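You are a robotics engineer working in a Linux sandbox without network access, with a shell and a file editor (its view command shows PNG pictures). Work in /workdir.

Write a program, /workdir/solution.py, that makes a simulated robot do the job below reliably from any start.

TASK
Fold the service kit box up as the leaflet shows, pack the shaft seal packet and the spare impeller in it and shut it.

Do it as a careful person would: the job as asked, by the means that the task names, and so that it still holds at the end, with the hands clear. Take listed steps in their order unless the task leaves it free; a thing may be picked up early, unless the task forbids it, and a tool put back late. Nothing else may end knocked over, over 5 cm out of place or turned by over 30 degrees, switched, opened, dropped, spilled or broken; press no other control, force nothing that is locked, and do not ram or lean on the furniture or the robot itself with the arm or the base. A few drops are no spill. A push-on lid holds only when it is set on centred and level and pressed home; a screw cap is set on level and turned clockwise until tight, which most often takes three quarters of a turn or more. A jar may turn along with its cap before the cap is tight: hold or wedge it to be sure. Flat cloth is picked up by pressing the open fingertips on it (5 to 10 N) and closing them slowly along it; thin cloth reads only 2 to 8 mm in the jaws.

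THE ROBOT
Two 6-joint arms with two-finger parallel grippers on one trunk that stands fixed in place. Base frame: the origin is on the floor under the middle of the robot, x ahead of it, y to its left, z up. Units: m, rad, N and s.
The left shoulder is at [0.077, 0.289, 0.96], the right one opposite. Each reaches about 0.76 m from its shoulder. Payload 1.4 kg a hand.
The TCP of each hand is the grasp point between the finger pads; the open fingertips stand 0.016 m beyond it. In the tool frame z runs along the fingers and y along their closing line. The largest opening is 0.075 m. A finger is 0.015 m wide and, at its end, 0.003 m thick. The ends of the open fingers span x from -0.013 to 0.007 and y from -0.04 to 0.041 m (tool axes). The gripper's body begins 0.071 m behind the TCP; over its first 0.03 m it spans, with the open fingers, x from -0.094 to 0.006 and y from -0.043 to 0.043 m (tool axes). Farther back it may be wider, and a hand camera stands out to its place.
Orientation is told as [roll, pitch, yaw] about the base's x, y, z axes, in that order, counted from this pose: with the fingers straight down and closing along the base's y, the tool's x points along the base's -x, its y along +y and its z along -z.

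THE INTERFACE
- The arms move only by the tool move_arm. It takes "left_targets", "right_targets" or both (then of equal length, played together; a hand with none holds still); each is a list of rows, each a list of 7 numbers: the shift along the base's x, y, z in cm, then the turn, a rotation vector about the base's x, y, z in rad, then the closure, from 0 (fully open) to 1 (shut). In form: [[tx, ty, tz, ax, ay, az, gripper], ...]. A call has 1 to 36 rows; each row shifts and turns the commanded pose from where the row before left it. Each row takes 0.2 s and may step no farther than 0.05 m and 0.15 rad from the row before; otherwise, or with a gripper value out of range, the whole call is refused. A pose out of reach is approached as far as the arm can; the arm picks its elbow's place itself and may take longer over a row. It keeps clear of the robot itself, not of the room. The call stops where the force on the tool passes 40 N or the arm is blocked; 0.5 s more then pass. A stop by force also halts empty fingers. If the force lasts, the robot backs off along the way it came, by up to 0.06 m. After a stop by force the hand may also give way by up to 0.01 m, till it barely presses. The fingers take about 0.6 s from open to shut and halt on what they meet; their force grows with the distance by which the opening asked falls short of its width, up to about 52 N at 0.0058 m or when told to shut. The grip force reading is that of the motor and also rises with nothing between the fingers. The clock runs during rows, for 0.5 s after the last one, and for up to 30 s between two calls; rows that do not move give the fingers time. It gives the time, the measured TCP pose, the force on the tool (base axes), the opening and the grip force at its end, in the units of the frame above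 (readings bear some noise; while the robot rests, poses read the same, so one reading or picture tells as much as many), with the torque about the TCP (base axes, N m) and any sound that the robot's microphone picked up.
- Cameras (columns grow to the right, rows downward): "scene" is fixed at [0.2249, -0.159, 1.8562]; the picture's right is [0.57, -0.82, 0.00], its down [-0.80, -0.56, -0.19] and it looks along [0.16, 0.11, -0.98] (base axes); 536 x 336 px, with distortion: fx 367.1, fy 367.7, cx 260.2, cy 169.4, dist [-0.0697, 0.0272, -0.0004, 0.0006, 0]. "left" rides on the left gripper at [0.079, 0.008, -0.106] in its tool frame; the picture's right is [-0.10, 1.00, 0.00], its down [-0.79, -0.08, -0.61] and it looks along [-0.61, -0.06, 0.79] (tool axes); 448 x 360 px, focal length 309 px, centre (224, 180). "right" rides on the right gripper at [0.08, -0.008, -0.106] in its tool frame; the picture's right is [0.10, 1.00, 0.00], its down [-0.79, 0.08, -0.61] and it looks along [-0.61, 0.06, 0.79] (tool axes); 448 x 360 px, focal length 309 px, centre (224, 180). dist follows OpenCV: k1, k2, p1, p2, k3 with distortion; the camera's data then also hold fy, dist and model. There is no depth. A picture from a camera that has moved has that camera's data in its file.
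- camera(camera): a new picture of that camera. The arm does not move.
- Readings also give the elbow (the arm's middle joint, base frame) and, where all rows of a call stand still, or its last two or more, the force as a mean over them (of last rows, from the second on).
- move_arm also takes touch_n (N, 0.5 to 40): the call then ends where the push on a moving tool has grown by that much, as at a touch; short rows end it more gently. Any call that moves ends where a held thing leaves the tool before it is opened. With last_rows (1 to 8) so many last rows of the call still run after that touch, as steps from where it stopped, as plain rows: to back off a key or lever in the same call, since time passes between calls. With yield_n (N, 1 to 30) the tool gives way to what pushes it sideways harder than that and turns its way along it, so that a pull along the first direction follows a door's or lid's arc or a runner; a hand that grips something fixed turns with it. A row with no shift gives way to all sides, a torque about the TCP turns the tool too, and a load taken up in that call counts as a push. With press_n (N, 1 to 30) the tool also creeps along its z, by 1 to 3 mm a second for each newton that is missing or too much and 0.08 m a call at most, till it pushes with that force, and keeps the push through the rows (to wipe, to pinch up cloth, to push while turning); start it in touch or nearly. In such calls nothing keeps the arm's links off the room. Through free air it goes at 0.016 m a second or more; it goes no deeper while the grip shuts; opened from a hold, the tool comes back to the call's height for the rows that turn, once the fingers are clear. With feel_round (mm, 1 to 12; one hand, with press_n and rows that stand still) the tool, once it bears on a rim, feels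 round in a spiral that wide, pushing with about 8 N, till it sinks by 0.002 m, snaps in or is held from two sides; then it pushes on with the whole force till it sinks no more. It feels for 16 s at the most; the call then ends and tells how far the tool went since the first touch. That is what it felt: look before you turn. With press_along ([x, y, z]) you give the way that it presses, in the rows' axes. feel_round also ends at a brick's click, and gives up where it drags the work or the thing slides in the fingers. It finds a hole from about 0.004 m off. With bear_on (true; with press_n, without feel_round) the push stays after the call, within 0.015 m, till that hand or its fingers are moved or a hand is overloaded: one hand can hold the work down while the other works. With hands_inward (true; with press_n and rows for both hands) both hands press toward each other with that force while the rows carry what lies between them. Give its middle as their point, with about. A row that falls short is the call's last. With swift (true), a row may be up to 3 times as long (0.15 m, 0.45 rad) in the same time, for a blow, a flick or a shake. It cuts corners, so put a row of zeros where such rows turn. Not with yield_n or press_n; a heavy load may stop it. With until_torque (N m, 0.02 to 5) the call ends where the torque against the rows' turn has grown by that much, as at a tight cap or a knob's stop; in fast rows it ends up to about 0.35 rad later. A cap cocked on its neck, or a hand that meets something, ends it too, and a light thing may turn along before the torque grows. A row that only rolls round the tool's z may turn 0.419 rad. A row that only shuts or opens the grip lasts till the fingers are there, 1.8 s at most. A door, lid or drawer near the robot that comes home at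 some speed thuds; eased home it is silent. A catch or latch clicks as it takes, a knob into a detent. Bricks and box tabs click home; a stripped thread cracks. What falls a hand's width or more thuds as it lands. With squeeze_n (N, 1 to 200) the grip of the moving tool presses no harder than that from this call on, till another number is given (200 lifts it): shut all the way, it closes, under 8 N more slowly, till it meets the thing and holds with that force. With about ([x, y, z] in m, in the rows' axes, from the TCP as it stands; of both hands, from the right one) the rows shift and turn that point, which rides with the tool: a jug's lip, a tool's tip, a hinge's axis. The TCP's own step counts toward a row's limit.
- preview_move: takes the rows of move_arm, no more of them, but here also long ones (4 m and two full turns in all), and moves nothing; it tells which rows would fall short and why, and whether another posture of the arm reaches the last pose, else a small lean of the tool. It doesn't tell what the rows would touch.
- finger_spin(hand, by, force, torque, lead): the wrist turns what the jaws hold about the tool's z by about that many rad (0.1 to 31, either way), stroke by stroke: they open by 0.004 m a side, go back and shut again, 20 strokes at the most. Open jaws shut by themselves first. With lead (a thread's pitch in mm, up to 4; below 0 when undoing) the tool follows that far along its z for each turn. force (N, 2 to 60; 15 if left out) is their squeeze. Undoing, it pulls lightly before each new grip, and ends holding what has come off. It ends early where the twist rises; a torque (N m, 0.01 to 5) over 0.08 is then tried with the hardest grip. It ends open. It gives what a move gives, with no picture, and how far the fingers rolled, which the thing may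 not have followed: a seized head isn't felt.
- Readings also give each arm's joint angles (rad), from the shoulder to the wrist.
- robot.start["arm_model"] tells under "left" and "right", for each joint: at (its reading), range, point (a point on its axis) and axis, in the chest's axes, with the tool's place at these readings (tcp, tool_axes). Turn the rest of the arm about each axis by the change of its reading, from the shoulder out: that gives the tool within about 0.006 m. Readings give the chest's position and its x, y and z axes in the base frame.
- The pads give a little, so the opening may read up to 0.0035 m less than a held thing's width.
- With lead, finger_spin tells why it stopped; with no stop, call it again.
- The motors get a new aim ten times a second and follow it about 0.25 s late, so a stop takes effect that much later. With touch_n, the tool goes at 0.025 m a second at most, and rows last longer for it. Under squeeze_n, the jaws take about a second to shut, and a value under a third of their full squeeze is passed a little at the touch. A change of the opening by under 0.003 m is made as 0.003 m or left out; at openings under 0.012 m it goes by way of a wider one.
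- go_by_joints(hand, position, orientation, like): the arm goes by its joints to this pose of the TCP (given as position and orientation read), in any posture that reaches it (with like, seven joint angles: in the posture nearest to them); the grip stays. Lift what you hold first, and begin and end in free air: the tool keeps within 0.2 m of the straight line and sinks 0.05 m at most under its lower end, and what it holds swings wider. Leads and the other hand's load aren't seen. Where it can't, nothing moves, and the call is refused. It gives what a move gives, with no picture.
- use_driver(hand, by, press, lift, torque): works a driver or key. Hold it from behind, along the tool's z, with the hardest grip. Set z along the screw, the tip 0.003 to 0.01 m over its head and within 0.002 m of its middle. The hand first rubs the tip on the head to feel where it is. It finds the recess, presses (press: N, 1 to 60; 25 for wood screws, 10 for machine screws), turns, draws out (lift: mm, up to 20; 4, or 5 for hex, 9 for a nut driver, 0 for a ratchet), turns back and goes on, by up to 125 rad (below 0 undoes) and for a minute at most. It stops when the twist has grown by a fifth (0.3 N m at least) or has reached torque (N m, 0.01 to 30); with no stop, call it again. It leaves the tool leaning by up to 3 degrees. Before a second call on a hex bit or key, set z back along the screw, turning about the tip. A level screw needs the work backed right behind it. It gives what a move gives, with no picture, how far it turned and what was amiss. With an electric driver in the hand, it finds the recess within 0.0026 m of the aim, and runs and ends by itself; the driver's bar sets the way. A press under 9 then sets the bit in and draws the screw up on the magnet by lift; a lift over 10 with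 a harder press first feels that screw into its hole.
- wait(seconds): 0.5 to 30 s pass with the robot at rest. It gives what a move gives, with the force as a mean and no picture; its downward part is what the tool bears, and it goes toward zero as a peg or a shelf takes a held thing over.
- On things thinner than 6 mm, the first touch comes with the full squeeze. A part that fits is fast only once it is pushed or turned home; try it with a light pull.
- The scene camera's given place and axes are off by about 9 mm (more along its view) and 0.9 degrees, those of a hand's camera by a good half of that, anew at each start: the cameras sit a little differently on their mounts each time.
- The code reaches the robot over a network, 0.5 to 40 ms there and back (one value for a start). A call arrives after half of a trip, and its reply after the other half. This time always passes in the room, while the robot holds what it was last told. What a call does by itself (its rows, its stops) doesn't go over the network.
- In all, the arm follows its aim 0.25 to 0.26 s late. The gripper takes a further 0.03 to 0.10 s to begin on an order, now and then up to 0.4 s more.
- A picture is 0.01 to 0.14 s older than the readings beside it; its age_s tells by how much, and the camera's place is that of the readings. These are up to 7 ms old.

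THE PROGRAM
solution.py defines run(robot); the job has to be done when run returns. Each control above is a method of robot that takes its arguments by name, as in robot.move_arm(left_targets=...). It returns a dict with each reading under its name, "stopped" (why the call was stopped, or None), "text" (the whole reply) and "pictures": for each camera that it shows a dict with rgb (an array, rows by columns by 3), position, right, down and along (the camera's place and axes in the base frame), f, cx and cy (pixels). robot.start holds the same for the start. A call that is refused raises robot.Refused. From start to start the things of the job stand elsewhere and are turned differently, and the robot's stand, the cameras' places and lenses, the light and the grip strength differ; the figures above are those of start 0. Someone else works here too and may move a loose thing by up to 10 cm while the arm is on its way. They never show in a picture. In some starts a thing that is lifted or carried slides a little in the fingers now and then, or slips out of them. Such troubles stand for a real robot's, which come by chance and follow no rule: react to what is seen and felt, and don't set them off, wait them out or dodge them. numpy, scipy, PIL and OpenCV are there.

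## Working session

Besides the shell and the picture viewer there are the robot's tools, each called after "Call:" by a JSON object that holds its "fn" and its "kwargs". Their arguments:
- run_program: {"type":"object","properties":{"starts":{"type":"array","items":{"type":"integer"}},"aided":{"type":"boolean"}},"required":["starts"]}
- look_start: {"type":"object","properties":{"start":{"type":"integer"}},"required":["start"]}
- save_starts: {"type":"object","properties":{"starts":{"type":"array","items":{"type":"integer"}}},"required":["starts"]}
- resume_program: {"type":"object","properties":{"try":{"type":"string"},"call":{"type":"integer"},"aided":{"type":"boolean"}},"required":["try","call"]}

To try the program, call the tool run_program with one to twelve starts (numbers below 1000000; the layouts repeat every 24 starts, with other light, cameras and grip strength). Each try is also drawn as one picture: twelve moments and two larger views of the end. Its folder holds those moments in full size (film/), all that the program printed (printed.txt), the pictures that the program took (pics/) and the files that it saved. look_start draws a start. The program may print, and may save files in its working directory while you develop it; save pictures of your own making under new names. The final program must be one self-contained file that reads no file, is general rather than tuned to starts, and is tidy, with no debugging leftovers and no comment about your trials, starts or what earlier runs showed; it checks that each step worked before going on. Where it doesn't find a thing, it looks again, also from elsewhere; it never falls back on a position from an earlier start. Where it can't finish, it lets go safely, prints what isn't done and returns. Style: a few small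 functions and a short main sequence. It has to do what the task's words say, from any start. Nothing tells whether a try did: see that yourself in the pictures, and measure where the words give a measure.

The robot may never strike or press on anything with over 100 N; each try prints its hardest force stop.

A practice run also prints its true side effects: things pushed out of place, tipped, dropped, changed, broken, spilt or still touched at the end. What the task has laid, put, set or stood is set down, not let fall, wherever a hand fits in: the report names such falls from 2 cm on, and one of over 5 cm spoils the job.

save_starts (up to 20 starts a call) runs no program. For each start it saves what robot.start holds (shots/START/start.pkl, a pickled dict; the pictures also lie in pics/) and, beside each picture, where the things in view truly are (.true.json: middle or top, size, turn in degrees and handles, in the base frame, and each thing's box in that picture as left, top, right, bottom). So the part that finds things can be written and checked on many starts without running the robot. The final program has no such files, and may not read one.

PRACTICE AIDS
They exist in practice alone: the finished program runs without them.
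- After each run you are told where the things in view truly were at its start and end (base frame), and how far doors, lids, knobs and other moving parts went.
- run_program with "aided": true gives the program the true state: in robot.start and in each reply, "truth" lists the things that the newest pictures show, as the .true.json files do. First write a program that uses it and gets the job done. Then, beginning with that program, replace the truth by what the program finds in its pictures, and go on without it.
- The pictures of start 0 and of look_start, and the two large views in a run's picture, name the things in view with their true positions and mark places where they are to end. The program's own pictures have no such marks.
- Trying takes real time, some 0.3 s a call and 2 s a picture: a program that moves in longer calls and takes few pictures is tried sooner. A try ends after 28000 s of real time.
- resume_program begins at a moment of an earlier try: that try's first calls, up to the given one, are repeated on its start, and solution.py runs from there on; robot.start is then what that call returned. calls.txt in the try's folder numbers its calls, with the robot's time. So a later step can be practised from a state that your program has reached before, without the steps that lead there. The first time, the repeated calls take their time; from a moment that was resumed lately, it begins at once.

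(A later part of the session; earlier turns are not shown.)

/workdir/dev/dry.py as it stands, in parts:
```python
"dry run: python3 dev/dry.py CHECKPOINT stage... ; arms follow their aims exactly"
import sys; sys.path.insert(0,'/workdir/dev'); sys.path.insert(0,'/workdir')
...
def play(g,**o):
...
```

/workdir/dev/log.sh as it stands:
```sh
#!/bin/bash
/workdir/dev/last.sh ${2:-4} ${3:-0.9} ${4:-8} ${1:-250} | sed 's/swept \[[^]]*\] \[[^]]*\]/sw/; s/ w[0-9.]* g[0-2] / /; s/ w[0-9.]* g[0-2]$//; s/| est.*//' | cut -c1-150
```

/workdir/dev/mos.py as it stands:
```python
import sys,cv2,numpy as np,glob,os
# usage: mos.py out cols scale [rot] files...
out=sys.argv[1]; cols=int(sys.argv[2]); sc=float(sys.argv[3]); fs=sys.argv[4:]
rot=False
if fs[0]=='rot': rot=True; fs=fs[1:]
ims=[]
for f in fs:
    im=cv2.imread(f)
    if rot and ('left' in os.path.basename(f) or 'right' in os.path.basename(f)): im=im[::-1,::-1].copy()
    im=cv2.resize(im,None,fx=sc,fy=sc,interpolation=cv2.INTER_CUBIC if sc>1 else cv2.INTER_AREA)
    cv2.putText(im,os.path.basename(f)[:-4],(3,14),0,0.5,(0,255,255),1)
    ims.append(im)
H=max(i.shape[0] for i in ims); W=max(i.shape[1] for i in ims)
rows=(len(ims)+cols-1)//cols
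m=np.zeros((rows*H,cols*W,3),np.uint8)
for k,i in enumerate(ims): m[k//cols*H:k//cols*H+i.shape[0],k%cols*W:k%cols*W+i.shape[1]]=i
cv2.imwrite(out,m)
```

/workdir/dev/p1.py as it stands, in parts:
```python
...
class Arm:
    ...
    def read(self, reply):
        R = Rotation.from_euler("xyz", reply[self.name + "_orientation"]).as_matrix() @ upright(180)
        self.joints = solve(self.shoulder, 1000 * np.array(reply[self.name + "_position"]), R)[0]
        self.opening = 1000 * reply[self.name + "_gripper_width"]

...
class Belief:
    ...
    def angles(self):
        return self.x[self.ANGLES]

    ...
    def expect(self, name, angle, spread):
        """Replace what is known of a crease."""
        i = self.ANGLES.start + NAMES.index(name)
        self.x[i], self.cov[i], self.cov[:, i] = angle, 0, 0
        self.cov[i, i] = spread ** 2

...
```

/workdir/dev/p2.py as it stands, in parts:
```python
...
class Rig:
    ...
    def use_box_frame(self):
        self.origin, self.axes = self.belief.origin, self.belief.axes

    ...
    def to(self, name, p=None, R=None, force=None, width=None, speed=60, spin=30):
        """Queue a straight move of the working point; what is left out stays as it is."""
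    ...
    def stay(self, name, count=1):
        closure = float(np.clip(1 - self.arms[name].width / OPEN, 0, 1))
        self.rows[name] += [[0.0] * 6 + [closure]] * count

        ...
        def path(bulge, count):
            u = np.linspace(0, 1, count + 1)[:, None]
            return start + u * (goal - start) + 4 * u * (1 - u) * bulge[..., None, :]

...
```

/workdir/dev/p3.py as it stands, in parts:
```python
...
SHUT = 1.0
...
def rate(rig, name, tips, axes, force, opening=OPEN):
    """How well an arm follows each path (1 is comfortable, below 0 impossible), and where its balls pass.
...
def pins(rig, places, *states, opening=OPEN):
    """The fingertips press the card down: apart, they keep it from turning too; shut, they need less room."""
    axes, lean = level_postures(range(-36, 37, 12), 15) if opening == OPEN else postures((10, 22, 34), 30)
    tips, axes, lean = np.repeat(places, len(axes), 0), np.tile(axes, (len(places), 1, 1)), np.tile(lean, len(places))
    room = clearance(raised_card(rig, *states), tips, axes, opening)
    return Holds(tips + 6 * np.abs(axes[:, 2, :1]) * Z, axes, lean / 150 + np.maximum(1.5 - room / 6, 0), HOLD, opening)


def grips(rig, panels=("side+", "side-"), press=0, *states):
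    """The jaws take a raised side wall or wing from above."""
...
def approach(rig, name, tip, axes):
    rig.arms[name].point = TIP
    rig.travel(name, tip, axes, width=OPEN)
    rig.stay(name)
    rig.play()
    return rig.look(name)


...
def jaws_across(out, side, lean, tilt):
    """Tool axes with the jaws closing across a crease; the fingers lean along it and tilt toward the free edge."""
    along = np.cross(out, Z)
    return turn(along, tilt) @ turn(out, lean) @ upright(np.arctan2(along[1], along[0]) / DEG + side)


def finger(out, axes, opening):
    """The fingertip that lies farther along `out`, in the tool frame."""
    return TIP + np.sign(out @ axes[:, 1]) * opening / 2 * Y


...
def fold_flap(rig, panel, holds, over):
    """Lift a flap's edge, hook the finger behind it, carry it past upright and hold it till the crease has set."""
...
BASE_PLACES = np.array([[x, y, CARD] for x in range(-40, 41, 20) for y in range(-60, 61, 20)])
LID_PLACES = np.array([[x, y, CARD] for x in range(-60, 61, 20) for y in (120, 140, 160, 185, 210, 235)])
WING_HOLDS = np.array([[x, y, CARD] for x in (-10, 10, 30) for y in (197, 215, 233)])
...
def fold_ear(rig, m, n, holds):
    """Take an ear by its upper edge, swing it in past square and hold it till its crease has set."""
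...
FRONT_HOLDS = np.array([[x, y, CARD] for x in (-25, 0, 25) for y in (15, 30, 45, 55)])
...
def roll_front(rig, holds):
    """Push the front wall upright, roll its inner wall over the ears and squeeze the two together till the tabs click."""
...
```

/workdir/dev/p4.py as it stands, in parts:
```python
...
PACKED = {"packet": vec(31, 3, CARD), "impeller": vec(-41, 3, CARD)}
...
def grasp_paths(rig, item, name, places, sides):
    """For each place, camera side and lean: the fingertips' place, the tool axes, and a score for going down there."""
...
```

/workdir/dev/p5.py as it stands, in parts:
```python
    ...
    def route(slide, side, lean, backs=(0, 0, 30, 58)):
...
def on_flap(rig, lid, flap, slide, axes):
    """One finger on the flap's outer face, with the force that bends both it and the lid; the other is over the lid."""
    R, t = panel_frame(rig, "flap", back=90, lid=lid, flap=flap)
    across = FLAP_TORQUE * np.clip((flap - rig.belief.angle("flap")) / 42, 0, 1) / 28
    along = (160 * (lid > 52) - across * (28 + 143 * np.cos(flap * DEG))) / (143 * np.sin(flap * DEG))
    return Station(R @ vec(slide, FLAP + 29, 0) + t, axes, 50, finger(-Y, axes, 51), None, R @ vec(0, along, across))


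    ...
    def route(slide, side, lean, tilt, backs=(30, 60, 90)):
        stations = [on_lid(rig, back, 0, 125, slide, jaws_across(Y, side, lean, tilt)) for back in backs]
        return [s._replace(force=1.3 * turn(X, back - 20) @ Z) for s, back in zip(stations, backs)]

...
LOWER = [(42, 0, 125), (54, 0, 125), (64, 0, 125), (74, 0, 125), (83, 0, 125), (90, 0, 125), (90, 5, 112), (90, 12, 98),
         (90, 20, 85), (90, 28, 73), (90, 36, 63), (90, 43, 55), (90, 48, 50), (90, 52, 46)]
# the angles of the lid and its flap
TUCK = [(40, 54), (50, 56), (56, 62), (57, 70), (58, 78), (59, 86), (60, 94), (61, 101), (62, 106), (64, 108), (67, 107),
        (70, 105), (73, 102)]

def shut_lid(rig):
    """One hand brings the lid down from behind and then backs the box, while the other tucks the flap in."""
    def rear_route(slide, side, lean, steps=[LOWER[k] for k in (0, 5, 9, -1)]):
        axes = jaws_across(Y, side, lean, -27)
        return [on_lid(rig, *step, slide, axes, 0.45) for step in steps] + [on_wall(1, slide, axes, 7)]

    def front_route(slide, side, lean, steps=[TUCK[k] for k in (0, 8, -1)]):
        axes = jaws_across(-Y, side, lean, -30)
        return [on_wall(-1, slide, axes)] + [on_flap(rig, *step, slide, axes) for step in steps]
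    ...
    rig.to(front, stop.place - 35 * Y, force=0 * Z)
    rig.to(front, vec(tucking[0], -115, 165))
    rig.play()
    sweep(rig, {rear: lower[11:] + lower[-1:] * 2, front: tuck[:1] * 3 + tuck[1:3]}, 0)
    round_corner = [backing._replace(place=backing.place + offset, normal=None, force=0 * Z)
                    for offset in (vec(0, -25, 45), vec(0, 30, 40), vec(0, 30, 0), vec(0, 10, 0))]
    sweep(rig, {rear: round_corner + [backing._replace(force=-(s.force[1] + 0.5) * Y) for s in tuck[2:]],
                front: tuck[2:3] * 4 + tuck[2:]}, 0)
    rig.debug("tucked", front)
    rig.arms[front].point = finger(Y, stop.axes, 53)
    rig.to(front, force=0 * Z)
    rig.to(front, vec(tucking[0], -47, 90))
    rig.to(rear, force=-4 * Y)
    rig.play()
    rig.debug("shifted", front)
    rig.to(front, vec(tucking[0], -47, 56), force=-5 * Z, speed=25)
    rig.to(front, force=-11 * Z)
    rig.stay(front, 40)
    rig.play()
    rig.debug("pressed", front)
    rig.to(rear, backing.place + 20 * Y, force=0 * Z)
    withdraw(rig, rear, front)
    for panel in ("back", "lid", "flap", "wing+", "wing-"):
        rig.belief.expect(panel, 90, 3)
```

```bash
cd /workdir; cat dev/last.sh; for r in 107 108; do echo == $r; sed 's/swept \[\([^]]*\)\] \[\([^]]*\)\]/sw[\1][\2]/; s/ g[0-2] / /; s/| est.*//' runs/${r}_start21/log.txt | tail -52 | tr -s ' '| cut -c1-140; done
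```

```text
#!/bin/bash
# prints log of newest run and makes a mosaic of its pictures
cd /workdir; R=$(ls -d runs/*/ | sort -V | tail -1); echo $R
cat $R/log.txt 2>/dev/null | grep -v "^    \|^  File\|^resume\|^Traceback\|stops so far.: [0-9]*.\]" | cut -c1-260 | tail -${4:-80}
python3 dev/mos.py dev/out/m.png ${1:-4} ${2:-0.9} rot $(ls $R/pics/*.png | grep -v /000_ | tail -${3:-12})
== 107
533 sw[ 0. 43.9 77.6][-0.2 0.4 2.5] l:1,42,72 P-0,1,-2 w0.3 ld=60
533 sw[ 0. -47.6 158.8][-0.1 0.3 -0.7] r:1,-48,161 P-0,1,-2 w49.9 g0
534 sw[ 0. 43.9 77.6][-0.3 0.5 2.9] l:1,42,73 P-0,1,-2 w0.3 g1
534 sw[ 0. -65. 132.2][ 0. 0.1 -0.5] r:-2,-63,131 P-0,0,-0 w49.9 g0
535 sw[ 0. 43.9 77.6][-0.1 0.3 3. ] l:-1,45,68 P-0,1,-0 w0.0 fl=56 ld=64
535 sw[ 0. -71.5 110.8][ 0.1 0.1 -0.4] r:-0,-72,109 P0,1,-2 w49.9 g0
536 sw[ 0. 43.9 77.6][-0. 0.1 3. ] l:-1,45,68 P0,1,-0 w0.0 g0
536 sw[ 0. -71.5 110.8][ 0.1 0.1 -0.2] r:-0,-72,109 P0,1,-2 w49.9 g0
537 sw[ 0. 43.9 77.6][0.1 0. 3. ] l:-1,45,68 P0,0,-0 w0.0 ld=65
537 sw[ 0. -71.5 110.8][0.1 0.2 0.3] r:-0,-72,107 P0,1,-2 w49.9 g0
538 held r:-0,-72,107 P0,1,-2 w49.9 g0
539 sw[ 0. 53.1 88. ][0. 0. 0.] l:-1,54,83 P-0,1,2 w0.0 g0
539 sw[ 0. -71.5 110.8][0. 0. 0.] r:-0,-72,107 P-0,1,-2 w49.9 g0
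540 sw[ 0. 108.1 83. ][0. 0. 0.2] l:-0,108,81 P0,1,3 w0.0 g0
540 sw[ 0. -71.5 110.8][0. 0. 0.5] r:-0,-72,107 P-0,1,-2 w49.9 g0
541 sw[ 0. 108.1 43. ][-0. 0.1 0.6] l:0,108,40 P-0,1,2 w0.0 g0
541 sw[ 0. -71.5 110.8][0.1 0.1 0.9] r:-0,-72,107 P0,1,-1 w49.9 g0
542 sw[ 0. 88.1 43. ][-0.1 0.1 0.8] l:1,87,41 P-0,0,1 w0.0 g0
542 sw[ 0. -71.5 110.8][0.1 0.1 1.4] r:-0,-72,107 P-0,1,-1 w49.9 g0
543 sw[ 0. 78.1 43. ][-0.1 0.7 0.8] l:0,72,44 P0,1,2 w0.0 g0
543 sw[ 0. -71.5 110.8][0.2 0.1 2. ] r:-0,-72,106 P-0,1,-0 w49.9 g0
544 sw[ 0. 78.1 43. ][-0.1 1.3 0.8] l:1,72,45 P0,-0,2 w0.0 fl=63
544 sw[ 0. -70.1 104.9][ 0.2 -0. 1.9] r:-1,-68,106 P0,2,-1 w50.1 g1
545 sw[ 0. 78.1 43. ][-0.1 1.9 0.8] l:1,72,45 P0,-1,2 w0.0 fl=72
545 sw[ 0. -68.1 99.5][ 0.3 -0.2 1.5] r:-1,-66,102 P0,4,-3 w50.1 g1
546 sw[ 0. 78.1 43. ][-0.1 2.5 0.8] l:1,72,45 P0,-2,1 w0.0 fl=85 ld=67
546 sw[ 0. -65.6 94.6][ 0.5 -0.4 1.2] r:-1,-64,97 P0,5,-4 w50.1 g1
547 sw[ 0. 78.1 43. ][-0.1 2.9 0.7] l:1,72,45 P0,-3,1 w0.0 fl=97
547 sw[ 0. -63.1 90.4][ 0.6 -0.6 0.8] r:-1,-60,94 P0,6,-4 w50.2 g1
548 sw[ 0. 78.1 43. ][-0.1 2.9 0.6] l:1,73,45 P0,-3,1 w0.0 fl=104 ld=71 bk=88
548 sw[ 0. -60.4 86.8][ 0.6 -0.8 0.5] r:-1,-59,89 P0,6,-5 w50.2 g2
549 sw[ 0. 78.1 43. ][-0.1 3. 0.5] l:1,74,45 P0,-4,-0 w0.0 fl=109 ld=74 bk=87
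549 sw[ 0. -57.9 83.8][ 0.7 -0.9 0.4] r:-1,-57,85 P0,7,-5 w50.2 g2
550 sw[ 0. 78.1 43. ][-0.1 3. 0.5] l:1,74,45 P0,-4,-0 w0.0 fl=112 ld=77
550 sw[ 0. -57.8 79. ][ 0.8 -1. 0.3] r:-1,-56,80 P1,7,-5 w50.2 g2
551 sw[ 0. 78.1 43. ][-0.1 3. 0.4] l:1,74,45 P0,-4,-0 w0.0 fl=115 ld=79
551 sw[ 0. -59.4 71.9][ 0.8 -1.2 0.1] r:-1,-57,74 P1,6,-4 w50.2 g2
552 sw[ 0. 78.1 43. ][-0.1 3. 0.4] l:1,74,45 P0,-4,-0 w0.0 ld=82
552 sw[ 0. -61.2 64.8][ 0.8 -1.5 -0. ] r:-0,-58,66 P1,5,-3 w50.2 g2
553 sw[ 0. 78.1 43. ][-0. 3. 0.3] l:1,74,45 P0,-4,-0 w0.0 ld=85
553 sw[ 0. -63. 57.6][ 0.8 -1.9 0.1] r:0,-59,57 P1,4,-2 w50.2 g2
554 sw[ 0. 78.1 43. ][-0. 3. 0.3] l:1,74,45 P0,-4,-0 w0.0 fl=110 ld=86
554 sw[ 0. -64.6 52.8][ 0.8 -2.3 0.1] r:0,-60,53 P1,4,-2 w50.1 g1
555 sw[ 0. 78.1 43. ][-0. 3. 0.3] l:1,74,45 P0,-4,-0 w0.0 g0
555 sw[ 0. -64.6 52.8][ 0.8 -2.7 0.3] r:0,-60,51 P1,4,-1 w50.1 g1
556 sw[ 0. 78.1 43. ][-0. 3. 0.2] l:1,74,45 P0,-4,-1 w0.0 fl=108
556 sw[ 0. -64.6 52.8][ 0.7 -2.9 0.4] r:0,-61,51 P0,4,-2 w50.1 g1
557 held r:0,-61,51 P0,4,-2 w50.1 g1
558 tucked r:0,-61,51 P0,4,-2 w50.1 g1
559 shifted r:-1,-45,78 P0,0,-2 w49.8 box[427 -35 741] 17 t0 fl=101
562 pressed r:-0,-46,73 P2,2,-14 w49.0 in=90 tp=89
566 == shut box[426 -34 741] 17 t0 fl=92 fe-=90 ld=85 s-=90 w-=94 w+=93 in=89 tp=90 fr=89 be-=89 bk=87 be+=89 s+=89 fe+=90 
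== 108
538 sw[ 0. -67.7 121.9][0. 0. 0.] r:-1,-69,120 P0,1,-2 w49.7 g0
539 sw[ 0. 108.1 83. ][-0.1 0.2 0.2] l:2,106,81 P-0,1,2 w0.0 g0
539 sw[ 0. -67.7 121.9][0.1 0.1 0.2] r:-1,-69,120 P0,1,-2 w49.7 g0
540 sw[ 0. 108.1 43. ][-0. 0.2 0.6] l:-1,108,40 P0,1,2 w0.0 g0
540 sw[ 0. -67.7 121.9][0.2 0.2 0.5] r:-1,-69,120 P0,1,-2 w49.7 g0
541 sw[ 0. 88.1 43. ][0.1 0.3 0.8] l:-1,88,41 P-0,1,1 w0.0 g0
541 sw[ 0. -67.7 121.9][0.3 0.4 0.7] r:-1,-69,120 P0,1,-2 w49.7 g0
542 sw[ 0. 78.1 43. ][0.1 0.7 0.8] l:1,74,44 P0,0,1 w0.0 g0
542 sw[ 0. -67.7 121.9][0.4 0.5 0.9] r:-1,-69,120 P0,1,-1 w49.7 g0
543 sw[ 0. 78.1 43. ][0.1 1.3 0.8] l:2,72,45 P0,-0,1 w0.0 fl=70
543 sw[ 0. -66.8 115.8][0.5 0.4 0.8] r:-1,-65,117 P1,2,-2 w49.7 g0
544 sw[ 0. 78.1 43. ][0.1 1.9 0.8] l:2,72,45 P0,-1,1 w0.0 fl=79 ld=60
544 sw[ 0. -65.3 110.2][0.6 0.2 0.8] r:-1,-64,111 P0,4,-3 w49.8 g0
545 sw[ 0. 78.1 43. ][0.1 2.5 0.8] l:2,72,45 P0,-2,1 w0.0 fl=93
545 sw[ 0. -63.2 105. ][ 0.7 -0.1 0.5] r:-1,-60,107 P1,5,-4 w49.8 g1
546 sw[ 0. 78.1 43. ][0.1 2.9 0.7] l:2,71,45 P0,-2,1 w0.0 fl=104 ld=47
546 sw[ 0. -60.7 100.3][ 0.6 -1.5 0.2] r:1,-46,102 P0,3,-3 w49.9 g2
547 sw[ 0. 78.1 43. ][0.1 2.9 0.6] l:2,71,45 P0,-2,1 w0.0 g0
547 sw[ 0. -58.2 96.5][ 0.6 -2.7 -0.3] r:1,-45,100 P0,3,-5 w50.1 g1
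548 sw[ 0. 78.1 43. ][0.1 3. 0.5] l:2,71,45 P0,-3,1 w0.0 fl=106 ld=49
548 sw[ 0. -56.5 93.4][ 0.4 -2.9 -0.5] r:1,-46,97 P0,3,-6 w50.2 g3
549 sw[ 0. 78.1 43. ][0.1 3. 0.4] l:2,71,45 P0,-3,1 w0.0 fl=108
549 sw[ 0. -56.8 88.5][ 0.2 -2.9 -0.9] r:1,-46,94 P0,3,-6 w50.3 g3
550 sw[ 0. 78.1 43. ][0. 3. 0.3] l:2,71,45 P0,-3,1 w0.0 fl=110 ld=52
550 sw[ 0. -58.9 81.5][ 0.1 -2.7 -1.2] r:1,-46,89 P-0,2,-7 w50.4 g4
551 sw[ 0. 78.1 43. ][0. 3. 0.2] l:2,71,45 P0,-3,1 w0.0 ld=53
551 sw[ 0. -61.1 74.5][ 0. -2.5 -1.6] r:1,-46,85 P0,2,-7 w50.4 g5
552 sw[ 0. 78.1 43. ][0. 3. 0.2] l:2,71,45 P0,-3,1 w0.0 fl=115 ld=55
552 sw[ 0. -63.5 67.4][-0. -2.4 -1.8] r:1,-45,79 P-0,2,-8 w50.3 g4
553 sw[ 0. 78.1 43. ][0. 3. 0.2] l:2,71,45 P0,-3,1 w0.0 g0
553 sw[ 0. -63.5 67.4][-0.1 -2.4 -1.8] r:1,-45,77 P-0,2,-8 w50.4 g4
554 sw[ 0. 78.1 43. ][0. 3. 0.1] l:2,71,45 P0,-3,1 w0.0 g0
554 sw[ 0. -63.5 67.4][-0.1 -2.4 -1.8] r:1,-45,77 P-0,2,-8 w50.4 g4
555 held r:1,-45,77 P-0,2,-8 w50.4 g4
556 tucked r:1,-45,77 P-0,2,-8 w50.4 g4
557 shifted r:-0,-35,106 P0,-1,-5 w50.7 g6 box[427 -41 741] 17 t0 ld=57
 ! 558 ['stopped in row 6 (right hand): the held thing left the tool; the commanded pose is now the measured one']
Traceback (most recent call last):
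 File "/workdir/dev/devkit.py", line 54, in staged
 f(rig); spy.take(spy.wait(seconds=0.5)); show(rig,'== '+f.__name__,est=True)
 ~^^^^^
 File "solution.py", line 32, in shut
 def shut(g): shut_lid(g); trueang(g)
 ~~~~~~~~^^^
 File "/workdir/dev/p5.py", line 143, in shut_lid
 rig.play()
 ~~~~~~~~^^
 File "/workdir/dev/p2.py", line 115, in play
 raise Stuck("a move was cut short: " + reply["stopped"])
p1.Stuck: a move was cut short: stopped in row 6 (right hand): the held thing left the tool; the commanded pose is now the measured one

558 failed l:5,64,47 P0,-0,-0 w0.0 r:-1,-46,74 P0,0,-0 w49.9 g2 box[427 -41 741] 17 t0 fl=112 fe-=90 ld=79 s-=90 w-=94 w+=94 in=94 tp=85 fr=
```

```bash
cd /workdir; for r in 108; do echo == $r; sed 's/swept \[\([^]]*\)\] \[\([^]]*\)\]/sw[\1][\2]/; s/ g[0-2] / /; s/ g[0-2]$//; s/| est.*//; s/ w[0-9.]*//' runs/${r}_start21/log.txt | head -48 | tr -s ' '| cut -c1-140; done; grep -h "== move5" runs/105_start21/log.txt
```

```text
== 108
resume (np.float64(0.0009000000000000119), '/workdir/dev/ck/105_start21_move5.key')
left 0.92 (0, 180, 0)
right 0.99 (0, 0, 0)
look 0.8461538461538461
look 0.8876404494382022
514 sw[ 0. 222.8 113.8][0. 0. 0.] l:0,223,110 P-0,-0,0 box[421 -14 741] 16 t0 fl=53 fe-=90 s-=90 w-=94 w+=94 in=94 tp=85 fr=90 be-=89 bk=40 
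514 sw[ 0. -78.1 43. ][0. 0. 0.] r:-1,-81,41 P0,1,-1 g10
515 sw[ 0. 192.7 141.4][-0.1 -0. 0.2] l:1,193,139 P0,-0,0 bk=50
515 sw[ 0. -78.1 43. ][0. 0.3 0. ] r:-1,-81,41 P0,1,-1 g10
516 sw[ 0. 163.6 159.2][-0.1 0.1 0.5] l:0,162,157 P-0,0,1 ld=2 bk=60
516 sw[ 0. -78.1 43. ][0. 0.3 0. ] r:-1,-79,42 P0,1,-1 g10
517 sw[ 0. 131.9 171.6][-0.1 0.3 0.6] l:-0,130,170 P-0,-0,-0 ld=3 bk=69 be+=88
517 sw[ 0. -78.1 43. ][0. 0.4 0. ] r:-1,-78,43 P0,2,-1 g10
518 sw[ 0. 101.9 178. ][-0.1 0.5 0.8] l:0,100,177 P-0,-0,0 ld=5 bk=78
518 sw[ 0. -78.1 43. ][0. 0.4 0. ] r:-1,-78,43 P0,2,-1 g10
519 sw[ 0. 78.1 179.6][-0.1 0.7 0.9] l:-0,76,179 P-0,-1,-1 bk=85 be+=89
519 sw[ 0. -78.1 43. ][0. 0.4 0. ] r:-1,-78,43 P0,2,-1 g10
520 sw[ 0. 68.3 166.3][-0.2 0.9 0.8] l:1,66,167 P-0,-0,-1 ld=6 bk=88
520 sw[ 0. -78.1 43. ][0. 0.4 0. ] r:-1,-78,43 P0,2,-1 g10
521 sw[ 0. 57.7 150.8][-0.1 1. 1.3] l:-1,57,147 P-0,-0,0 ld=10 be-=90 bk=90
521 sw[ 0. -78.1 43. ][0. 0.4 0. ] r:-1,-78,43 P0,2,-1 g10
522 sw[ 0. 48.9 135. ][0. 0.8 1.7] l:-2,50,132 P0,-2,-2 ld=16
522 sw[ 0. -78.1 43. ][0. 0.4 0. ] r:-1,-78,43 P0,2,-1 g10
523 sw[ 0. 43.7 119.8][0.1 0.4 2.4] l:-0,48,114 P-0,-2,-2 ld=22
523 sw[ 0. -78.1 43. ][0. 0.4 0. ] r:-1,-78,43 P0,2,-1 g10
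524 sw[ 0. 40.8 106.4][-0. 0.6 2.5] l:1,39,106 P0,-1,-1 ld=33
524 sw[ 0. -78.1 43. ][0. 0.3 0. ] r:-1,-78,43 P0,2,-1 g10
525 sw[ 0. 40.2 95.8][-0.2 0.9 2.7] l:2,37,94 P-0,-0,-1 ld=41
525 sw[ 0. -78.1 43. ][0. 0.3 0. ] r:-1,-78,43 P0,2,-1 g10
526 sw[ 0. 40.2 95.8][-0.3 1.1 2.8] l:1,37,94 P-0,0,-1
526 sw[ 0. -78.1 43. ][0. 0.3 0. ] r:-1,-78,43 P0,2,-1 g10
527 sw[ 0. 40.2 95.8][-0.4 1.2 2.7] l:1,37,94 P-0,0,-0
527 sw[ 0. -78.1 43. ][0. 0.2 0. ] r:-1,-78,43 P0,2,-1 g10
528 held r:-1,-78,43 P0,2,-1 g10
530 sw[ 0. 40.2 95.8][0. 0. 0.] l:1,39,88 P-0,-0,-2 ld=45
530 sw[ 0. -43.9 163.1][0. 0. 0.] r:1,-45,163 P-0,1,-2
531 sw[ 0. 40.4 89.2][0. 0. 1.] l:-0,40,81 P0,-0,-2 ld=50
531 sw[ 0. -43.9 163.1][-0.1 0.1 0. ] r:2,-45,163 P-0,1,-2
532 sw[ 0. 41.3 84.1][0. 0.1 1.9] l:0,40,77 P-0,0,-2 ld=54
532 sw[ 0. -43.9 163.1][-0.3 0.1 0. ] r:1,-44,163 P-0,1,-1
533 sw[ 0. 41.3 84.1][0.1 0.2 2.7] l:-0,40,77 P0,1,-1
533 sw[ 0. -60.7 139.5][-0.1 0.1 -0.2] r:-1,-60,141 P0,1,-1
534 sw[ 0. 41.3 84.1][0.1 0.3 3. ] l:-0,40,77 P-0,1,0 fl=60 ld=58
534 sw[ 0. -67.7 121.9][-0. 0.2 -0.2] r:-1,-69,121 P0,1,-2
535 sw[ 0. 41.3 84.1][-0. 0.2 3. ] l:1,41,77 P-0,0,0 fl=61
535 sw[ 0. -67.7 121.9][0.1 0.3 0. ] r:-1,-69,120 P0,1,-2
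536 sw[ 0. 41.3 84.1][0. 0.2 3. ] l:-0,41,76 P-0,1,1
536 sw[ 0. -67.7 121.9][0.2 0.4 0.3] r:-1,-69,120 P0,1,-2
508 == move5 box[421 -14 741] 16 t0 fl=53 fe-=90 s-=90 w-=94 w+=94 in=94 tp=85 fr=90 be-=89 bk=40 be+=87 s+=89 fe+=90 | est[421.9 -18.1 744.9  15.5] s-=89 s+=90 fe-=90 fe+=90 be-=88 be+=86 fr=90 tp=85 in=94 bk=40 fl=53 w-=94 w+=94
```

```bash
cd /workdir; python3 - <<'E'
s=open('dev/p5.py').read()
s=s.replace("along = (160 * (lid > 52) - across","along = (np.interp(flap, (60, 64, 85, 95), (0, 200, 200, 250)) - across")
s=s.replace("axes, 50, finger(-Y, axes, 51), None","axes, 40, finger(-Y, axes, 41), None")
s=s.replace("(90, 48, 50), (90, 52, 46)]","(90, 48, 50), (90, 54, 44)]")
a=s.index("TUCK = ["); b=s.index("def shut_lid")
s=s[:a]+"TUCK = [(42, 54), (53, 56), (60, 62), (61, 70), (62, 78), (63, 86), (64, 94), (65, 101), (67, 105), (70, 105), (73, 103)]\n\n\n"+s[b:]
a=s.index('    rig.debug("tucked", front)'); b=s.index('    rig.to(rear, backing.place + 20 * Y')
s=s[:a]+'''    rig.debug("tucked", front)
    rig.arms[front].point = finger(Y, stop.axes, 41)
    level = jaws_across(-Y, *tucking[1:], 3)
    rig.to(front, R=level, force=-4 * Z, width=56)
    rig.to(rear, force=-1.5 * Y)
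    rig.play(may_slip=True)
    rig.debug("shifted", front)
    rig.arms[front].point = finger(Y, level, 57)
    rig.to(front, vec(tucking[0], -35, 55), force=-7 * Z, speed=20)
    rig.to(front, force=-13 * Z)
    rig.stay(front, 40)
    rig.play(may_slip=True)
    rig.debug("pressed", front)
'''+s[b:]
open('dev/p5.py','w').write(s)
s=open('dev/p3.py').read()
s=s.replace('''            rig.stay(name)
        rig.play()
        for name, s in zip(routes, stations):''','''            rig.stay(name)
        rig.play(may_slip=True)
        for name, s in zip(routes, stations):''')
open('dev/p3.py','w').write(s)
s=open('dev/dry.py').read()
E
sed -i 's/^SNAP=.*/SNAP=("shifted","tucked","pressed")/' solution.py; python3 dev/dry.py 105_start21_move5 shut | uniq -c | head
```

```text
      1 left 0.92 (0, 180, 0)
      1 right 0.99 (0, 0, 0)
      2 look 1
      1 == shut 0.6
```

Call:
{"fn": "resume_program", "kwargs": {"try": "105_start21", "call": 508, "aided": true}}

```text
start 21: the program ran to its end; ended at 1148 s after 52 calls; force stops 0; side effects: none; picture: runs/109_start21/film.png
truly, at the start (base frame, m): service kit box middle [0.501, 0.055, 0.741], turned 19.0 degrees; shaft seal packet middle [0.767, -0.179, 0.749], turned -83.0 degrees; service kit box inside top [0.5, 0.056, 0.743], turned 19.0 degrees; spare impeller middle [0.632, -0.221, 0.748], turned -42.0 degrees; service kit box lid flap middle [0.407, 0.334, 0.741], turned to 0.0 degrees (shut 90.0, open 0.0); service kit box left front ear middle [0.426, -0.079, 0.741], turned to -0.0 degrees (shut 90.0, open 0.0); service kit box lid middle [0.436, 0.245, 0.741], turned to 0.0 degrees (shut 90.0, open 0.0); service kit box left side middle [0.393, 0.018, 0.741], turned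 to -0.0 degrees (shut 90.0, open 0.0); service kit box left lid wing middle [0.339, 0.216, 0.741], turned to 0.0 degrees (shut 90.0, open 0.0); service kit box right lid wing middle [0.532, 0.281, 0.741], turned to 0.0 degrees (shut 90.0, open 0.0); service kit box inner wall middle [0.552, -0.1, 0.741], turned to -0.0 degrees (shut 90.0, open 0.0); service kit box wall top middle [0.543, -0.072, 0.741], turned to -0.0 degrees (shut 90.0, open 0.0); service kit box front wall middle [0.534, -0.043, 0.741], turned to -0.0 degrees (shut 90.0, open 0.0); service kit box left back ear middle [0.361, 0.116, 0.741], turned to 0.0 degrees (shut 90.0, open 0.0); service kit box back wall middle [0.468, 0.152, 0.741], turned to -0.0 degrees (shut 90.0, open 0.0); service kit box right back ear middle [0.575, 0.188, 0.741], turned to 0.0 degrees (shut 90.0, open 0.0)
truly, at the end (base frame, m): service kit box middle [0.422, -0.016, 0.741], turned 16.0 degrees; shaft seal packet middle [0.447, -0.004, 0.752], turned -165.0 degrees; service kit box inside top [0.421, -0.014, 0.743], turned 16.0 degrees; spare impeller middle [0.379, -0.024, 0.751], turned -31.0 degrees; service kit box wall top middle [0.442, -0.087, 0.795], turned to 84.9 degrees (shut 90.0, open 0.0); service kit box front wall middle [0.443, -0.09, 0.768], turned to 89.5 degrees (shut 90.0, open 0.0); service kit box inner wall middle [0.441, -0.083, 0.769], turned to 94.3 degrees (shut 90.0, open 0.0); service kit box lid flap middle [0.44, -0.079, 0.768], turned to 86.1 degrees (shut 90.0, open 0.0); service kit box left side middle [0.339, -0.04, 0.768], turned to 89.5 degrees (shut 90.0, open 0.0); service kit box left lid wing middle [0.343, -0.034, 0.772], turned to 94.0 degrees (shut 90.0, open 0.0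); service kit box back wall middle [0.401, 0.059, 0.768], turned to 88.2 degrees (shut 90.0, open 0.0); service kit box left back ear middle [0.347, 0.039, 0.768], turned to 89.5 degrees (shut 90.0, open 0.0); service kit box right back ear middle [0.457, 0.07, 0.768], turned to 89.5 degrees (shut 90.0, open 0.0); service kit box right front ear middle [0.497, -0.071, 0.768], turned to 89.6 degrees (shut 90.0, open 0.0); service kit box lid middle [0.42, -0.01, 0.792], turned to 93.8 degrees (shut 90.0, open 0.0); service kit box right lid wing middle [0.498, 0.01, 0.772], turned to 93.8 degrees (shut 90.0, open 0.0)
truly, parts that move: service kit box lid flap turns from 90 (shut) to 0 (open) degrees: 0 at the start, 0 to 113.5 on the way, 86.1 at the end; service kit box left front ear turns from 90 (shut) to 0 (open) degrees: -0 at the start, -0 to -0 on the way, -0 at the end; service kit box lid turns from 90 (shut) to 0 (open) degrees: 0 at the start, 0 to 93.8 on the way, 93.8 at the end; service kit box left side turns from 90 (shut) to 0 (open) degrees: -0 at the start, -0 to 89.5 on the way, 89.5 at the end; service kit box left lid wing turns from 90 (shut) to 0 (open) degrees: 0 at the start, 0 to 94.1 on the way, 94 at the end; service kit box right lid wing turns from 90 (shut) to 0 (open) degrees: 0 at the start, 0 to 94.1 on the way, 93.8 at the end; service kit box inner wall turns from 90 (shut) to 0 (open) degrees: -0 at the start, -0 to 94.3 on the way, 94.3 at the end; service kit box wall top turns from 90 (shut) to 0 (open) degrees: -0 at the start, -0 to 85 on the way, 84.9 at the end
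```

```bash
cd /workdir; dev/log.sh 44 3 0.9 3 | tr -s ' '
```

```text
runs/109_start21/
532 sw l:0,41,75 P-0,0,-2
532 sw r:2,-64,133 P-0,1,-1
533 sw l:-0,41,74 P-0,1,-0 fl=58 ld=62
533 sw r:1,-70,114 P0,1,-2
534 sw l:-2,43,72 P-0,1,1
534 sw r:1,-71,111 P-0,1,-2
535 sw l:-2,44,69 P0,1,0
535 sw r:1,-71,111 P-0,1,-2
535 held r:1,-71,111 P-0,1,-2
536 sw l:-0,53,85 P0,1,1 ld=63
536 sw r:1,-71,111 P-0,1,-2
537 sw l:1,108,81 P-0,1,2
537 sw r:1,-71,111 P-0,1,-2
538 sw l:-1,109,40 P-0,1,1
538 sw r:1,-71,111 P-0,1,-2
539 sw l:1,86,42 P-0,1,1
539 sw r:1,-71,111 P-0,1,-2
540 sw l:1,72,45 P-0,0,1
540 sw r:0,-72,110 P-1,1,-2
541 sw l:1,72,45 P-0,-0,1 fl=64 ld=65
541 sw r:-0,-70,105 P-1,1,-2
542 sw l:1,72,45 P0,-1,1 fl=70 ld=66
542 sw r:-0,-68,101 P-1,3,-3
543 sw l:1,72,45 P0,-2,1 fl=84 ld=68
543 sw r:-0,-65,94 P-1,4,-4
544 sw l:1,72,45 P0,-2,1 fl=95 ld=69
544 sw r:-0,-63,90 P-0,6,-5
545 sw l:1,72,45 P0,-3,1 fl=104 ld=71 bk=89
545 sw r:-0,-61,86 P-1,6,-5
546 sw l:1,73,45 P0,-3,-0 fl=108 ld=74 bk=88
546 sw r:-0,-58,83 P-0,6,-4
547 sw l:2,73,45 P0,-4,-0 fl=113 ld=77
547 sw r:-0,-58,75 P-0,6,-4
548 sw l:2,73,45 P0,-4,-0 ld=80
548 sw r:-0,-59,67 P-0,5,-2
549 sw l:2,73,45 P0,-4,-0
549 sw r:-0,-60,67 P-0,5,-2
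550 sw l:2,73,45 P0,-4,-0
550 sw r:-0,-60,65 P-0,5,-2
550 held r:-0,-60,65 P-0,5,-2
551 tucked r:-0,-60,65 P-0,5,-2
553 shifted r:1,-27,83 P-1,-0,-2 fl=93 ld=78 bk=86
556 pressed r:1,-32,50 P0,-1,-11 fl=88 ld=92 bk=90 be+=92
560 == shut box[422 -16 741] 16 t0 fl=86 fe-=90 ld=94 s-=90 w-=94 w+=94 in=94 tp=85 fr=90 be-=90 bk=88 be+=90 s+=90 fe+=90 
```

```bash
cd /workdir; cat dev/t14.py; python3 dev/t14.py 2>&1 | tail -30; ls dev/out | head -30
```

```text
import sys,pickle,json,glob,time; sys.path.insert(0,'/workdir/dev')
from p4 import *
np.set_printoptions(precision=0,suppress=True,linewidth=200)
class R: pass
ims=[]
for k in range(24):
    r=R(); r.start=pickle.load(open(f'shots/{k}/start.pkl','rb')); g=Rig(r)
    T={}
    for f in glob.glob(f'shots/{k}/pics/*.true.json'):
        d=json.load(open(f)); d=d if isinstance(d,list) else d['things']
        for x in d: T[x['name']]=x
    b=T['service kit box']; c=np.array(b['centre'])*1000; c[2]=TABLE
    o=g.overview('scene',r.start['pictures']['scene'])
    pl,yaw,ag=o.find_box(c,b['yaw']+np.arange(-4,5,2),g.belief.angles,80)
    g.belief.place_box(c,b['yaw']); g.scene_shift=c-pl
    o=g.overview('scene',r.start['pictures']['scene'])
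    box=g.box_cells(o.eye); tab,leaf=o.find_furniture(box)
    im=np.zeros(tab.shape+(3,),np.uint8); im[o.seen]=50; im[tab]=160; im[tab&~o.seen]=120; im[leaf]=(150,220,250); im[box]=(60,110,170)
    s=f'{k} {(c-pl)[:2]}'
    for n,kk in (('packet','shaft seal packet'),('impeller','spare impeller')):
        p,y,a=o.find_item(n,vec(550,-100,740),tab&~grown(box,2)&~grown(leaf,2),1000)
        s+=f' | {n} {(p-np.array(T[kk]["centre"])*1000)[:2]} {a:.2f}'
        im[silhouette(item_hulls(n,p,y))]=(200,80,0) if n=='packet' else (0,200,255)
    print(s)
    for x in range(0,1000,200): im[x//4,:]//=2
    for y in range(-600,720,200): im[:,(y+600)//4]//=2
    im=im[240:20:-1,290:20:-1].copy(); cv2.putText(im,str(k),(3,14),0,0.5,(0,255,255),1); ims.append(im)
cv2.imwrite('dev/out/m.png',np.vstack([np.hstack(ims[i:i+6]) for i in range(0,24,6)]))
0 [-27. -15.] | packet [-9.  4.] 0.99 | impeller [-10.   1.] 1.00
1 [ 0. -8.] | packet [ 1. -4.] 0.97 | impeller [-3. -7.] 0.82
2 [4. 2.] | packet [2. 2.] 0.98 | impeller [2. 6.] 0.99
3 [ -2. -20.] | packet [ 3. -2.] 0.99 | impeller [0. 1.] 1.00
4 [19. -6.] | packet [ 3. -3.] 0.98 | impeller [ 4. -5.] 0.99
5 [14.  6.] | packet [ 0. -2.] 0.98 | impeller [-2. -0.] 1.00
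6 [-17. -19.] | packet [0. 1.] 1.00 | impeller [-4.  0.] 0.99
7 [ 7. -8.] | packet [ 3. -0.] 0.96 | impeller [-1.  0.] 0.83
8 [-15.   7.] | packet [ 3. -0.] 1.00 | impeller [-2. -3.] 1.00
9 [  9. -17.] | packet [-0. -1.] 0.96 | impeller [ 3. -7.] 0.88
10 [ 13. -30.] | packet [ 10. -10.] 0.99 | impeller [  5. -18.] 1.00
11 [ 2. 11.] | packet [-12.  -4.] 0.96 | impeller [-13.  -7.] 0.92
12 [-6. 13.] | packet [3. 3.] 0.98 | impeller [4. 6.] 1.00
13 [-1. -5.] | packet [ 0. -3.] 0.99 | impeller [-3. -1.] 1.00
14 [-12.   8.] | packet [-2. -4.] 0.98 | impeller [-4. -4.] 0.97
15 [ 8. 24.] | packet [-1. -2.] 0.95 | impeller [-5. -2.] 0.76
16 [-17. -38.] | packet [ 1. -4.] 1.00 | impeller [-6. -7.] 1.00
17 [ 7. -8.] | packet [ 2. -2.] 0.97 | impeller [-2. -1.] 1.00
18 [-23.  -4.] | packet [3. 2.] 1.00 | impeller [ -2. -10.] 0.95
19 [-5. 25.] | packet [ 11. -23.] 0.97 | impeller [-170.  473.] 0.56
20 [-12.  37.] | packet [-1. 12.] 0.75 | impeller [-1.  6.] 0.95
21 [-10.  -2.] | packet [1. 1.] 0.99 | impeller [-3.  3.] 1.00
22 [8. 3.] | packet [-2. -3.] 0.68 | impeller [ 0. -5.] 0.98
23 [ 14. -16.] | packet [ 6. -0.] 0.99 | impeller [234.  -1.] 0.71
a.png
a.txt
b.txt
c.txt
m.png
n.png
z.png
```

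View /workdir/dev/out/m.png

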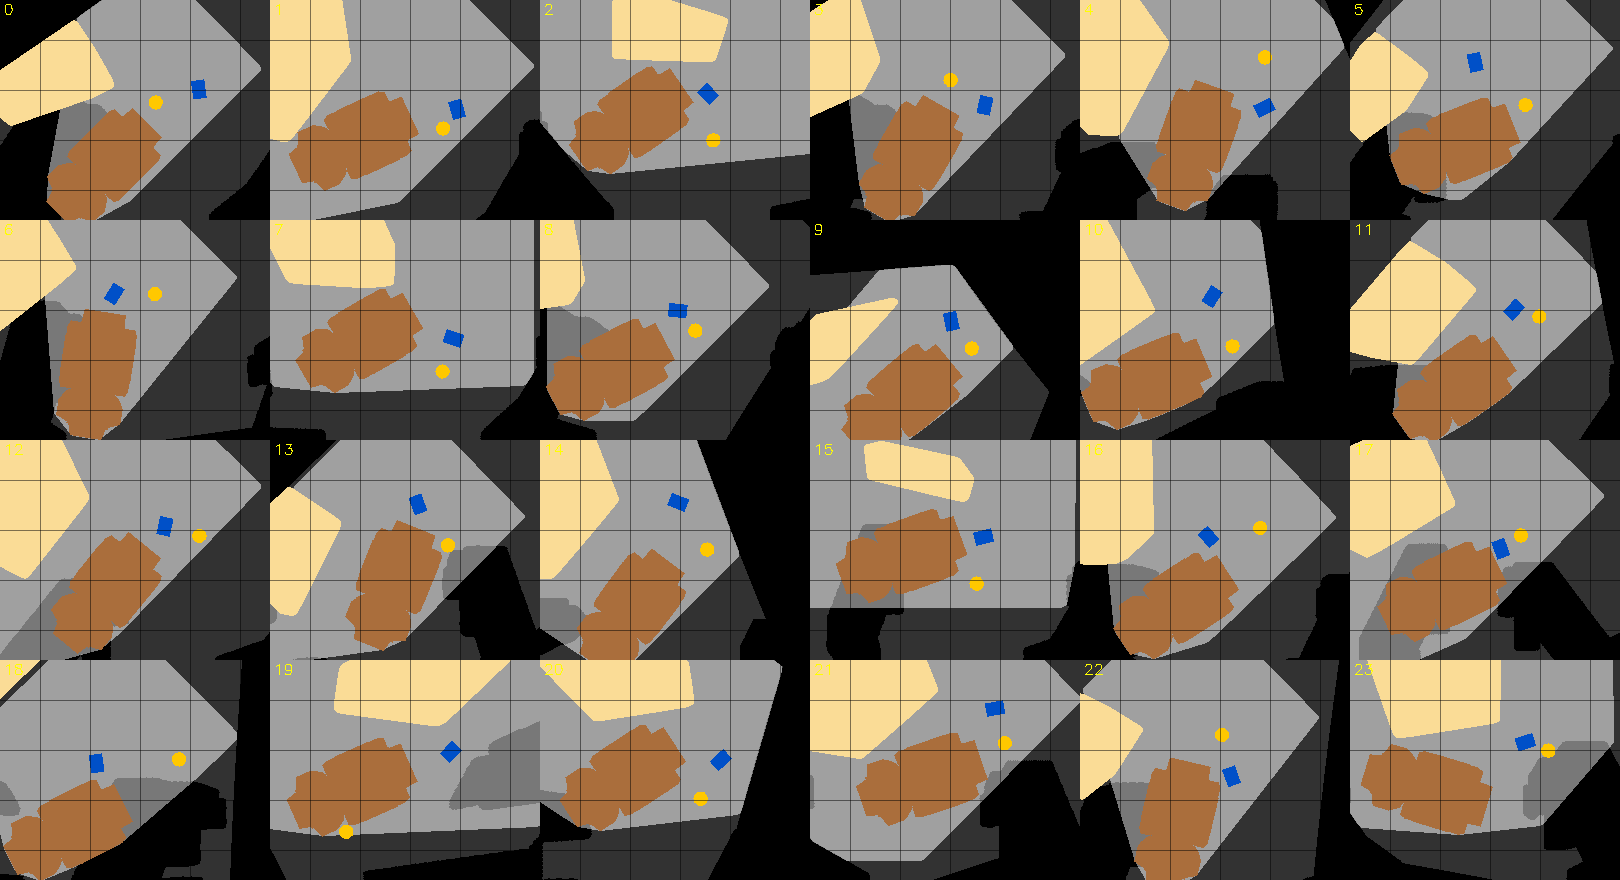

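```bash
cd /workdir; nproc; free -g | head -2; cat dev/scan2.py; cat > dev/ops.py <<'E'
"plan scores of every step at a pose"
import sys,os; sys.path.insert(0,'/workdir/dev')
os.environ['OMP_NUM_THREADS']=os.environ['OPENBLAS_NUM_THREADS']='1'
from p5 import *
import p3,p5,pickle,time,builtins
class Done(Exception): pass
real=share_out
def team(*a): raise Done(real(*a)[0])
p3.share_out=team
g=pickle.load(open('/workdir/dev/ck/030_start21_calib.pkl','rb'))[0]
def route_score(rig,name,choices,route):
    routes=[route(*c) for c in choices]
    s=rate(rig,name,np.array([[s.place for s in r] for r in routes]),np.array([[s.axes for s in r] for r in routes]),np.array([s.force for s in routes[0]]),SHUT)[0]-[(c[2]/35)**2+abs(c[0])/300 for c in choices]
    g.acc.append(s.max())
    if len(g.acc)==2: raise Done(sum(g.acc))
    return choices[s.argmax()]
p5.best_route=route_score
EP=np.r_[BASE_PLACES[::2],LID_PLACES[::2]]
def packs(g):
    g.items={}
    raise Done(2*min(grasp_paths(g,n,'right',PACKED[n][None],(0,180))[2].max() for n in SIZES))
def shut(g): g.acc=[]; shut_lid(g)
OPS=[('side-',lambda g:fold_flap(g,'side-',pins(g,BASE_PLACES,{'side-':152}),152),{'side-':89,'front ear-':-30,'back ear-':-30}),
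('side+',lambda g:fold_flap(g,'side+',pins(g,BASE_PLACES,{'side+':152}),152),{'side+':89,'front ear+':-30,'back ear+':-30}),
('fe+',lambda g:fold_ear(g,1,-1,pins(g,EP,{'front ear+':141})),{'front ear+':88}),
('fe-',lambda g:fold_ear(g,-1,-1,pins(g,EP,{'front ear-':141})),{'front ear-':88}),
('front',lambda g:fold_flap(g,'front',pins(g,FRONT_HOLDS),92),{'front':50}),
('roll',lambda g:roll_front(g,pins(g,FRONT_HOLDS)),{'front':90,'top':90,'inner':90}),
('be+',lambda g:fold_ear(g,1,1,grips(g)),{'back ear+':88}),
('be-',lambda g:fold_ear(g,-1,1,pins(g,EP,{'back ear-':141})),{'back ear-':88}),
('flap',lambda g:fold_flap(g,'flap',pins(g,LID_PLACES,{'flap':105}),105),{'flap':53}),
('wing-',lambda g:fold_flap(g,'wing-',pins(g,LID_PLACES,{'wing-':138}),152),{'wing-':94}),
('wing+',lambda g:fold_flap(g,'wing+',pins(g,WING_HOLDS*[-1,1,1],{'wing+':138},opening=SHUT),152),{'wing+':94}),
('lift',lift_lid,{'back':41}),('pack',packs,{}),('shut',shut,{})]
def scores(p,only=None,times=None):
    g.belief.x[:2]=p[:2]; g.belief.x[2]=TABLE; g.belief.x[3]=p[2]; g.belief.angles[:]=0; g.use_box_frame(); o=[]
    for n,f,after in OPS:
        t=time.time()
        if only is None or n in only:
            try: f(g)
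            except Done as e: o.append(e.args[0])
        else: o.append(np.nan)
        if times is not None: times.append(round(time.time()-t,2))
        for k,v in after.items(): g.belief.expect(k,v,1)
    return o
if __name__=='__main__':
    np.set_printoptions(precision=2,suppress=True,linewidth=200)
    print([n for n,_,_ in OPS])
    for p in sys.argv[1:]:
        T=[]; print(p,np.array(scores([*map(float,p.split(','))],times=T))); 
    print(T)
E
python3 dev/ops.py 426,47,54 390,-40,20 500,-10,35 420,-20,15
```

```text
2
               total        used        free      shared  buff/cache   available
Mem:               3           0           3           0           0           3
"CK=.. python3 dev/scan2.py ops angles Yref xs ys yaws : grid of plan scores; (x,y) is the place of box point (0,Yref)"
import sys,os; os.environ['OMP_NUM_THREADS']=os.environ['OPENBLAS_NUM_THREADS']='1'
sys.path.insert(0,'/workdir/dev'); sys.path.insert(0,'/workdir')
import solution as S, p3, pickle, multiprocessing as mp
from solution import *
class Done(Exception): pass
real=share_out
def team(*a):
    r=real(*a); raise Done(r[0])
p3.share_out=team
g=pickle.load(open('/workdir/dev/ck/'+os.environ.get('CK','030_start21_calib')+'.pkl','rb'))[0]; g.belief.x[2]=740
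for kv in sys.argv[2].split(','):
    if '=' in kv: k,v=kv.split('='); g.belief.expect(k.replace('_',' '),float(v),1)
ref=float(sys.argv[3]); xs,ys,yaws=([float(v) for v in a.split(',')] for a in sys.argv[4:7])
def f(a):
    x,y,yaw=a; g.belief.x[:2]=(vec(x,y,0)-ref*heading(yaw+90))[:2]; g.belief.x[3]=yaw; g.use_box_frame(); o=[]
    for op in sys.argv[1].split(','):
        try: getattr(S,op)(g)
        except Done as e: o.append('%3d'%max(round(e.args[0]*10),-9))
    return ''.join(o)
with mp.Pool(2) as P:
    print('x yaw | y=',*ys)
    for yaw in yaws:
        for x in xs: print(int(x),int(yaw),*P.map(f,[(x,y,yaw) for y in ys]),sep=' |',flush=True)
['side-', 'side+', 'fe+', 'fe-', 'front', 'roll', 'be+', 'be-', 'flap', 'wing-', 'wing+', 'lift', 'pack', 'shut']
426,47,54 [ 2.02  1.2  -4.48  1.77  1.34 -0.1   1.36  1.59  1.28  1.49 -1.41 -1.32  1.83  1.28]
390,-40,20 [ 1.75 -0.24  1.78  1.77  1.98  2.08  1.35  1.61  2.04 -0.4   1.42  0.75  1.93  1.89]
500,-10,35 [  1.8   -0.76 -10.77   1.78   1.5    1.16   0.48   1.64   1.98   1.95   1.94   0.51   1.8    1.41]
420,-20,15 [ 1.75 -0.5   0.86  1.71  2.01  2.13  0.95  1.6   2.07  0.11  1.42  1.03  1.91  1.91]
[1.53, 0.59, 0.68, 0.68, 0.44, 0.52, 0.19, 1.09, 0.7, 1.18, 0.62, 0.11, 0.01, 0.1]
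```

```bash
cd /workdir; mkdir -p dev/snap && cp dev/p1.py dev/p1b.py dev/p2.py dev/p3.py dev/p4.py dev/p5.py dev/snap/; cat > dev/grid.py <<'E'
from ops import *
import multiprocessing as mp
xs=np.arange(335,570,33.); ys=np.arange(-110,171,40.); ws=np.arange(-20,86,15.)
P=list(product(xs,ys,ws))
if __name__=='__main__':
    with mp.Pool(2) as pool: S=np.array(pool.map(scores,P,4))
    pickle.dump((xs,ys,ws,[n for n,_,_ in OPS],S.reshape(len(xs),len(ys),len(ws),-1)),open('/workdir/dev/grid.pkl','wb'))
E
cd dev; nohup nice python3 grid.py > out/grid.log 2>&1 &
cd /workdir; python3 - <<'E'
import json,glob
d=json.load(open(glob.glob('shots/18/pics/*scene.true.json')[0])); d=d if isinstance(d,list) else d['things']
for x in d:
    if 'service kit box ' not in x['name']: print(x)
E
```

```text
{'name': 'service kit box', 'centre': [0.305, 0.233, 0.741], 'size': [0.173, 0.153, 0.003], 'yaw': 27.0, 'tilt': 0, 'foot_top_z': [0.74, 0.743], 'box': [218, 152, 282, 196]}
{'name': 'shaft seal packet', 'centre': [0.545, 0.174, 0.749], 'size': [0.07, 0.05, 0.018], 'yaw': -173.0, 'tilt': 0, 'foot_top_z': [0.74, 0.758], 'box': [307, 174, 331, 189]}
{'name': 'spare impeller', 'centre': [0.567, -0.144, 0.748], 'size': [0.054, 0.054, 0.016], 'yaw': 110.0, 'tilt': 0, 'foot_top_z': [0.74, 0.756], 'box': [332, 250, 351, 268]}
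{'name': 'leaflet', 'centre': [0.445, 0.536, 0.873], 'size': [0.42, 0.193, 0.265], 'yaw': -51.0, 'tilt': 0, 'foot_top_z': [0.74, 1.005], 'box': [231, 51, 339, 157]}
```

```bash
cd /workdir; python3 - <<'E'
import cv2,glob,numpy as np
ims=[cv2.imread(glob.glob(f'shots/{k}/pics/*scene.png')[0]) for k in (18,9,10,14,19,23)]
ims=[cv2.resize(i,(536,336)) for i in ims]
cv2.imwrite('dev/out/m.png',np.vstack([np.hstack(ims[:3]),np.hstack(ims[3:])]))
E
```

```text
(no output)
```

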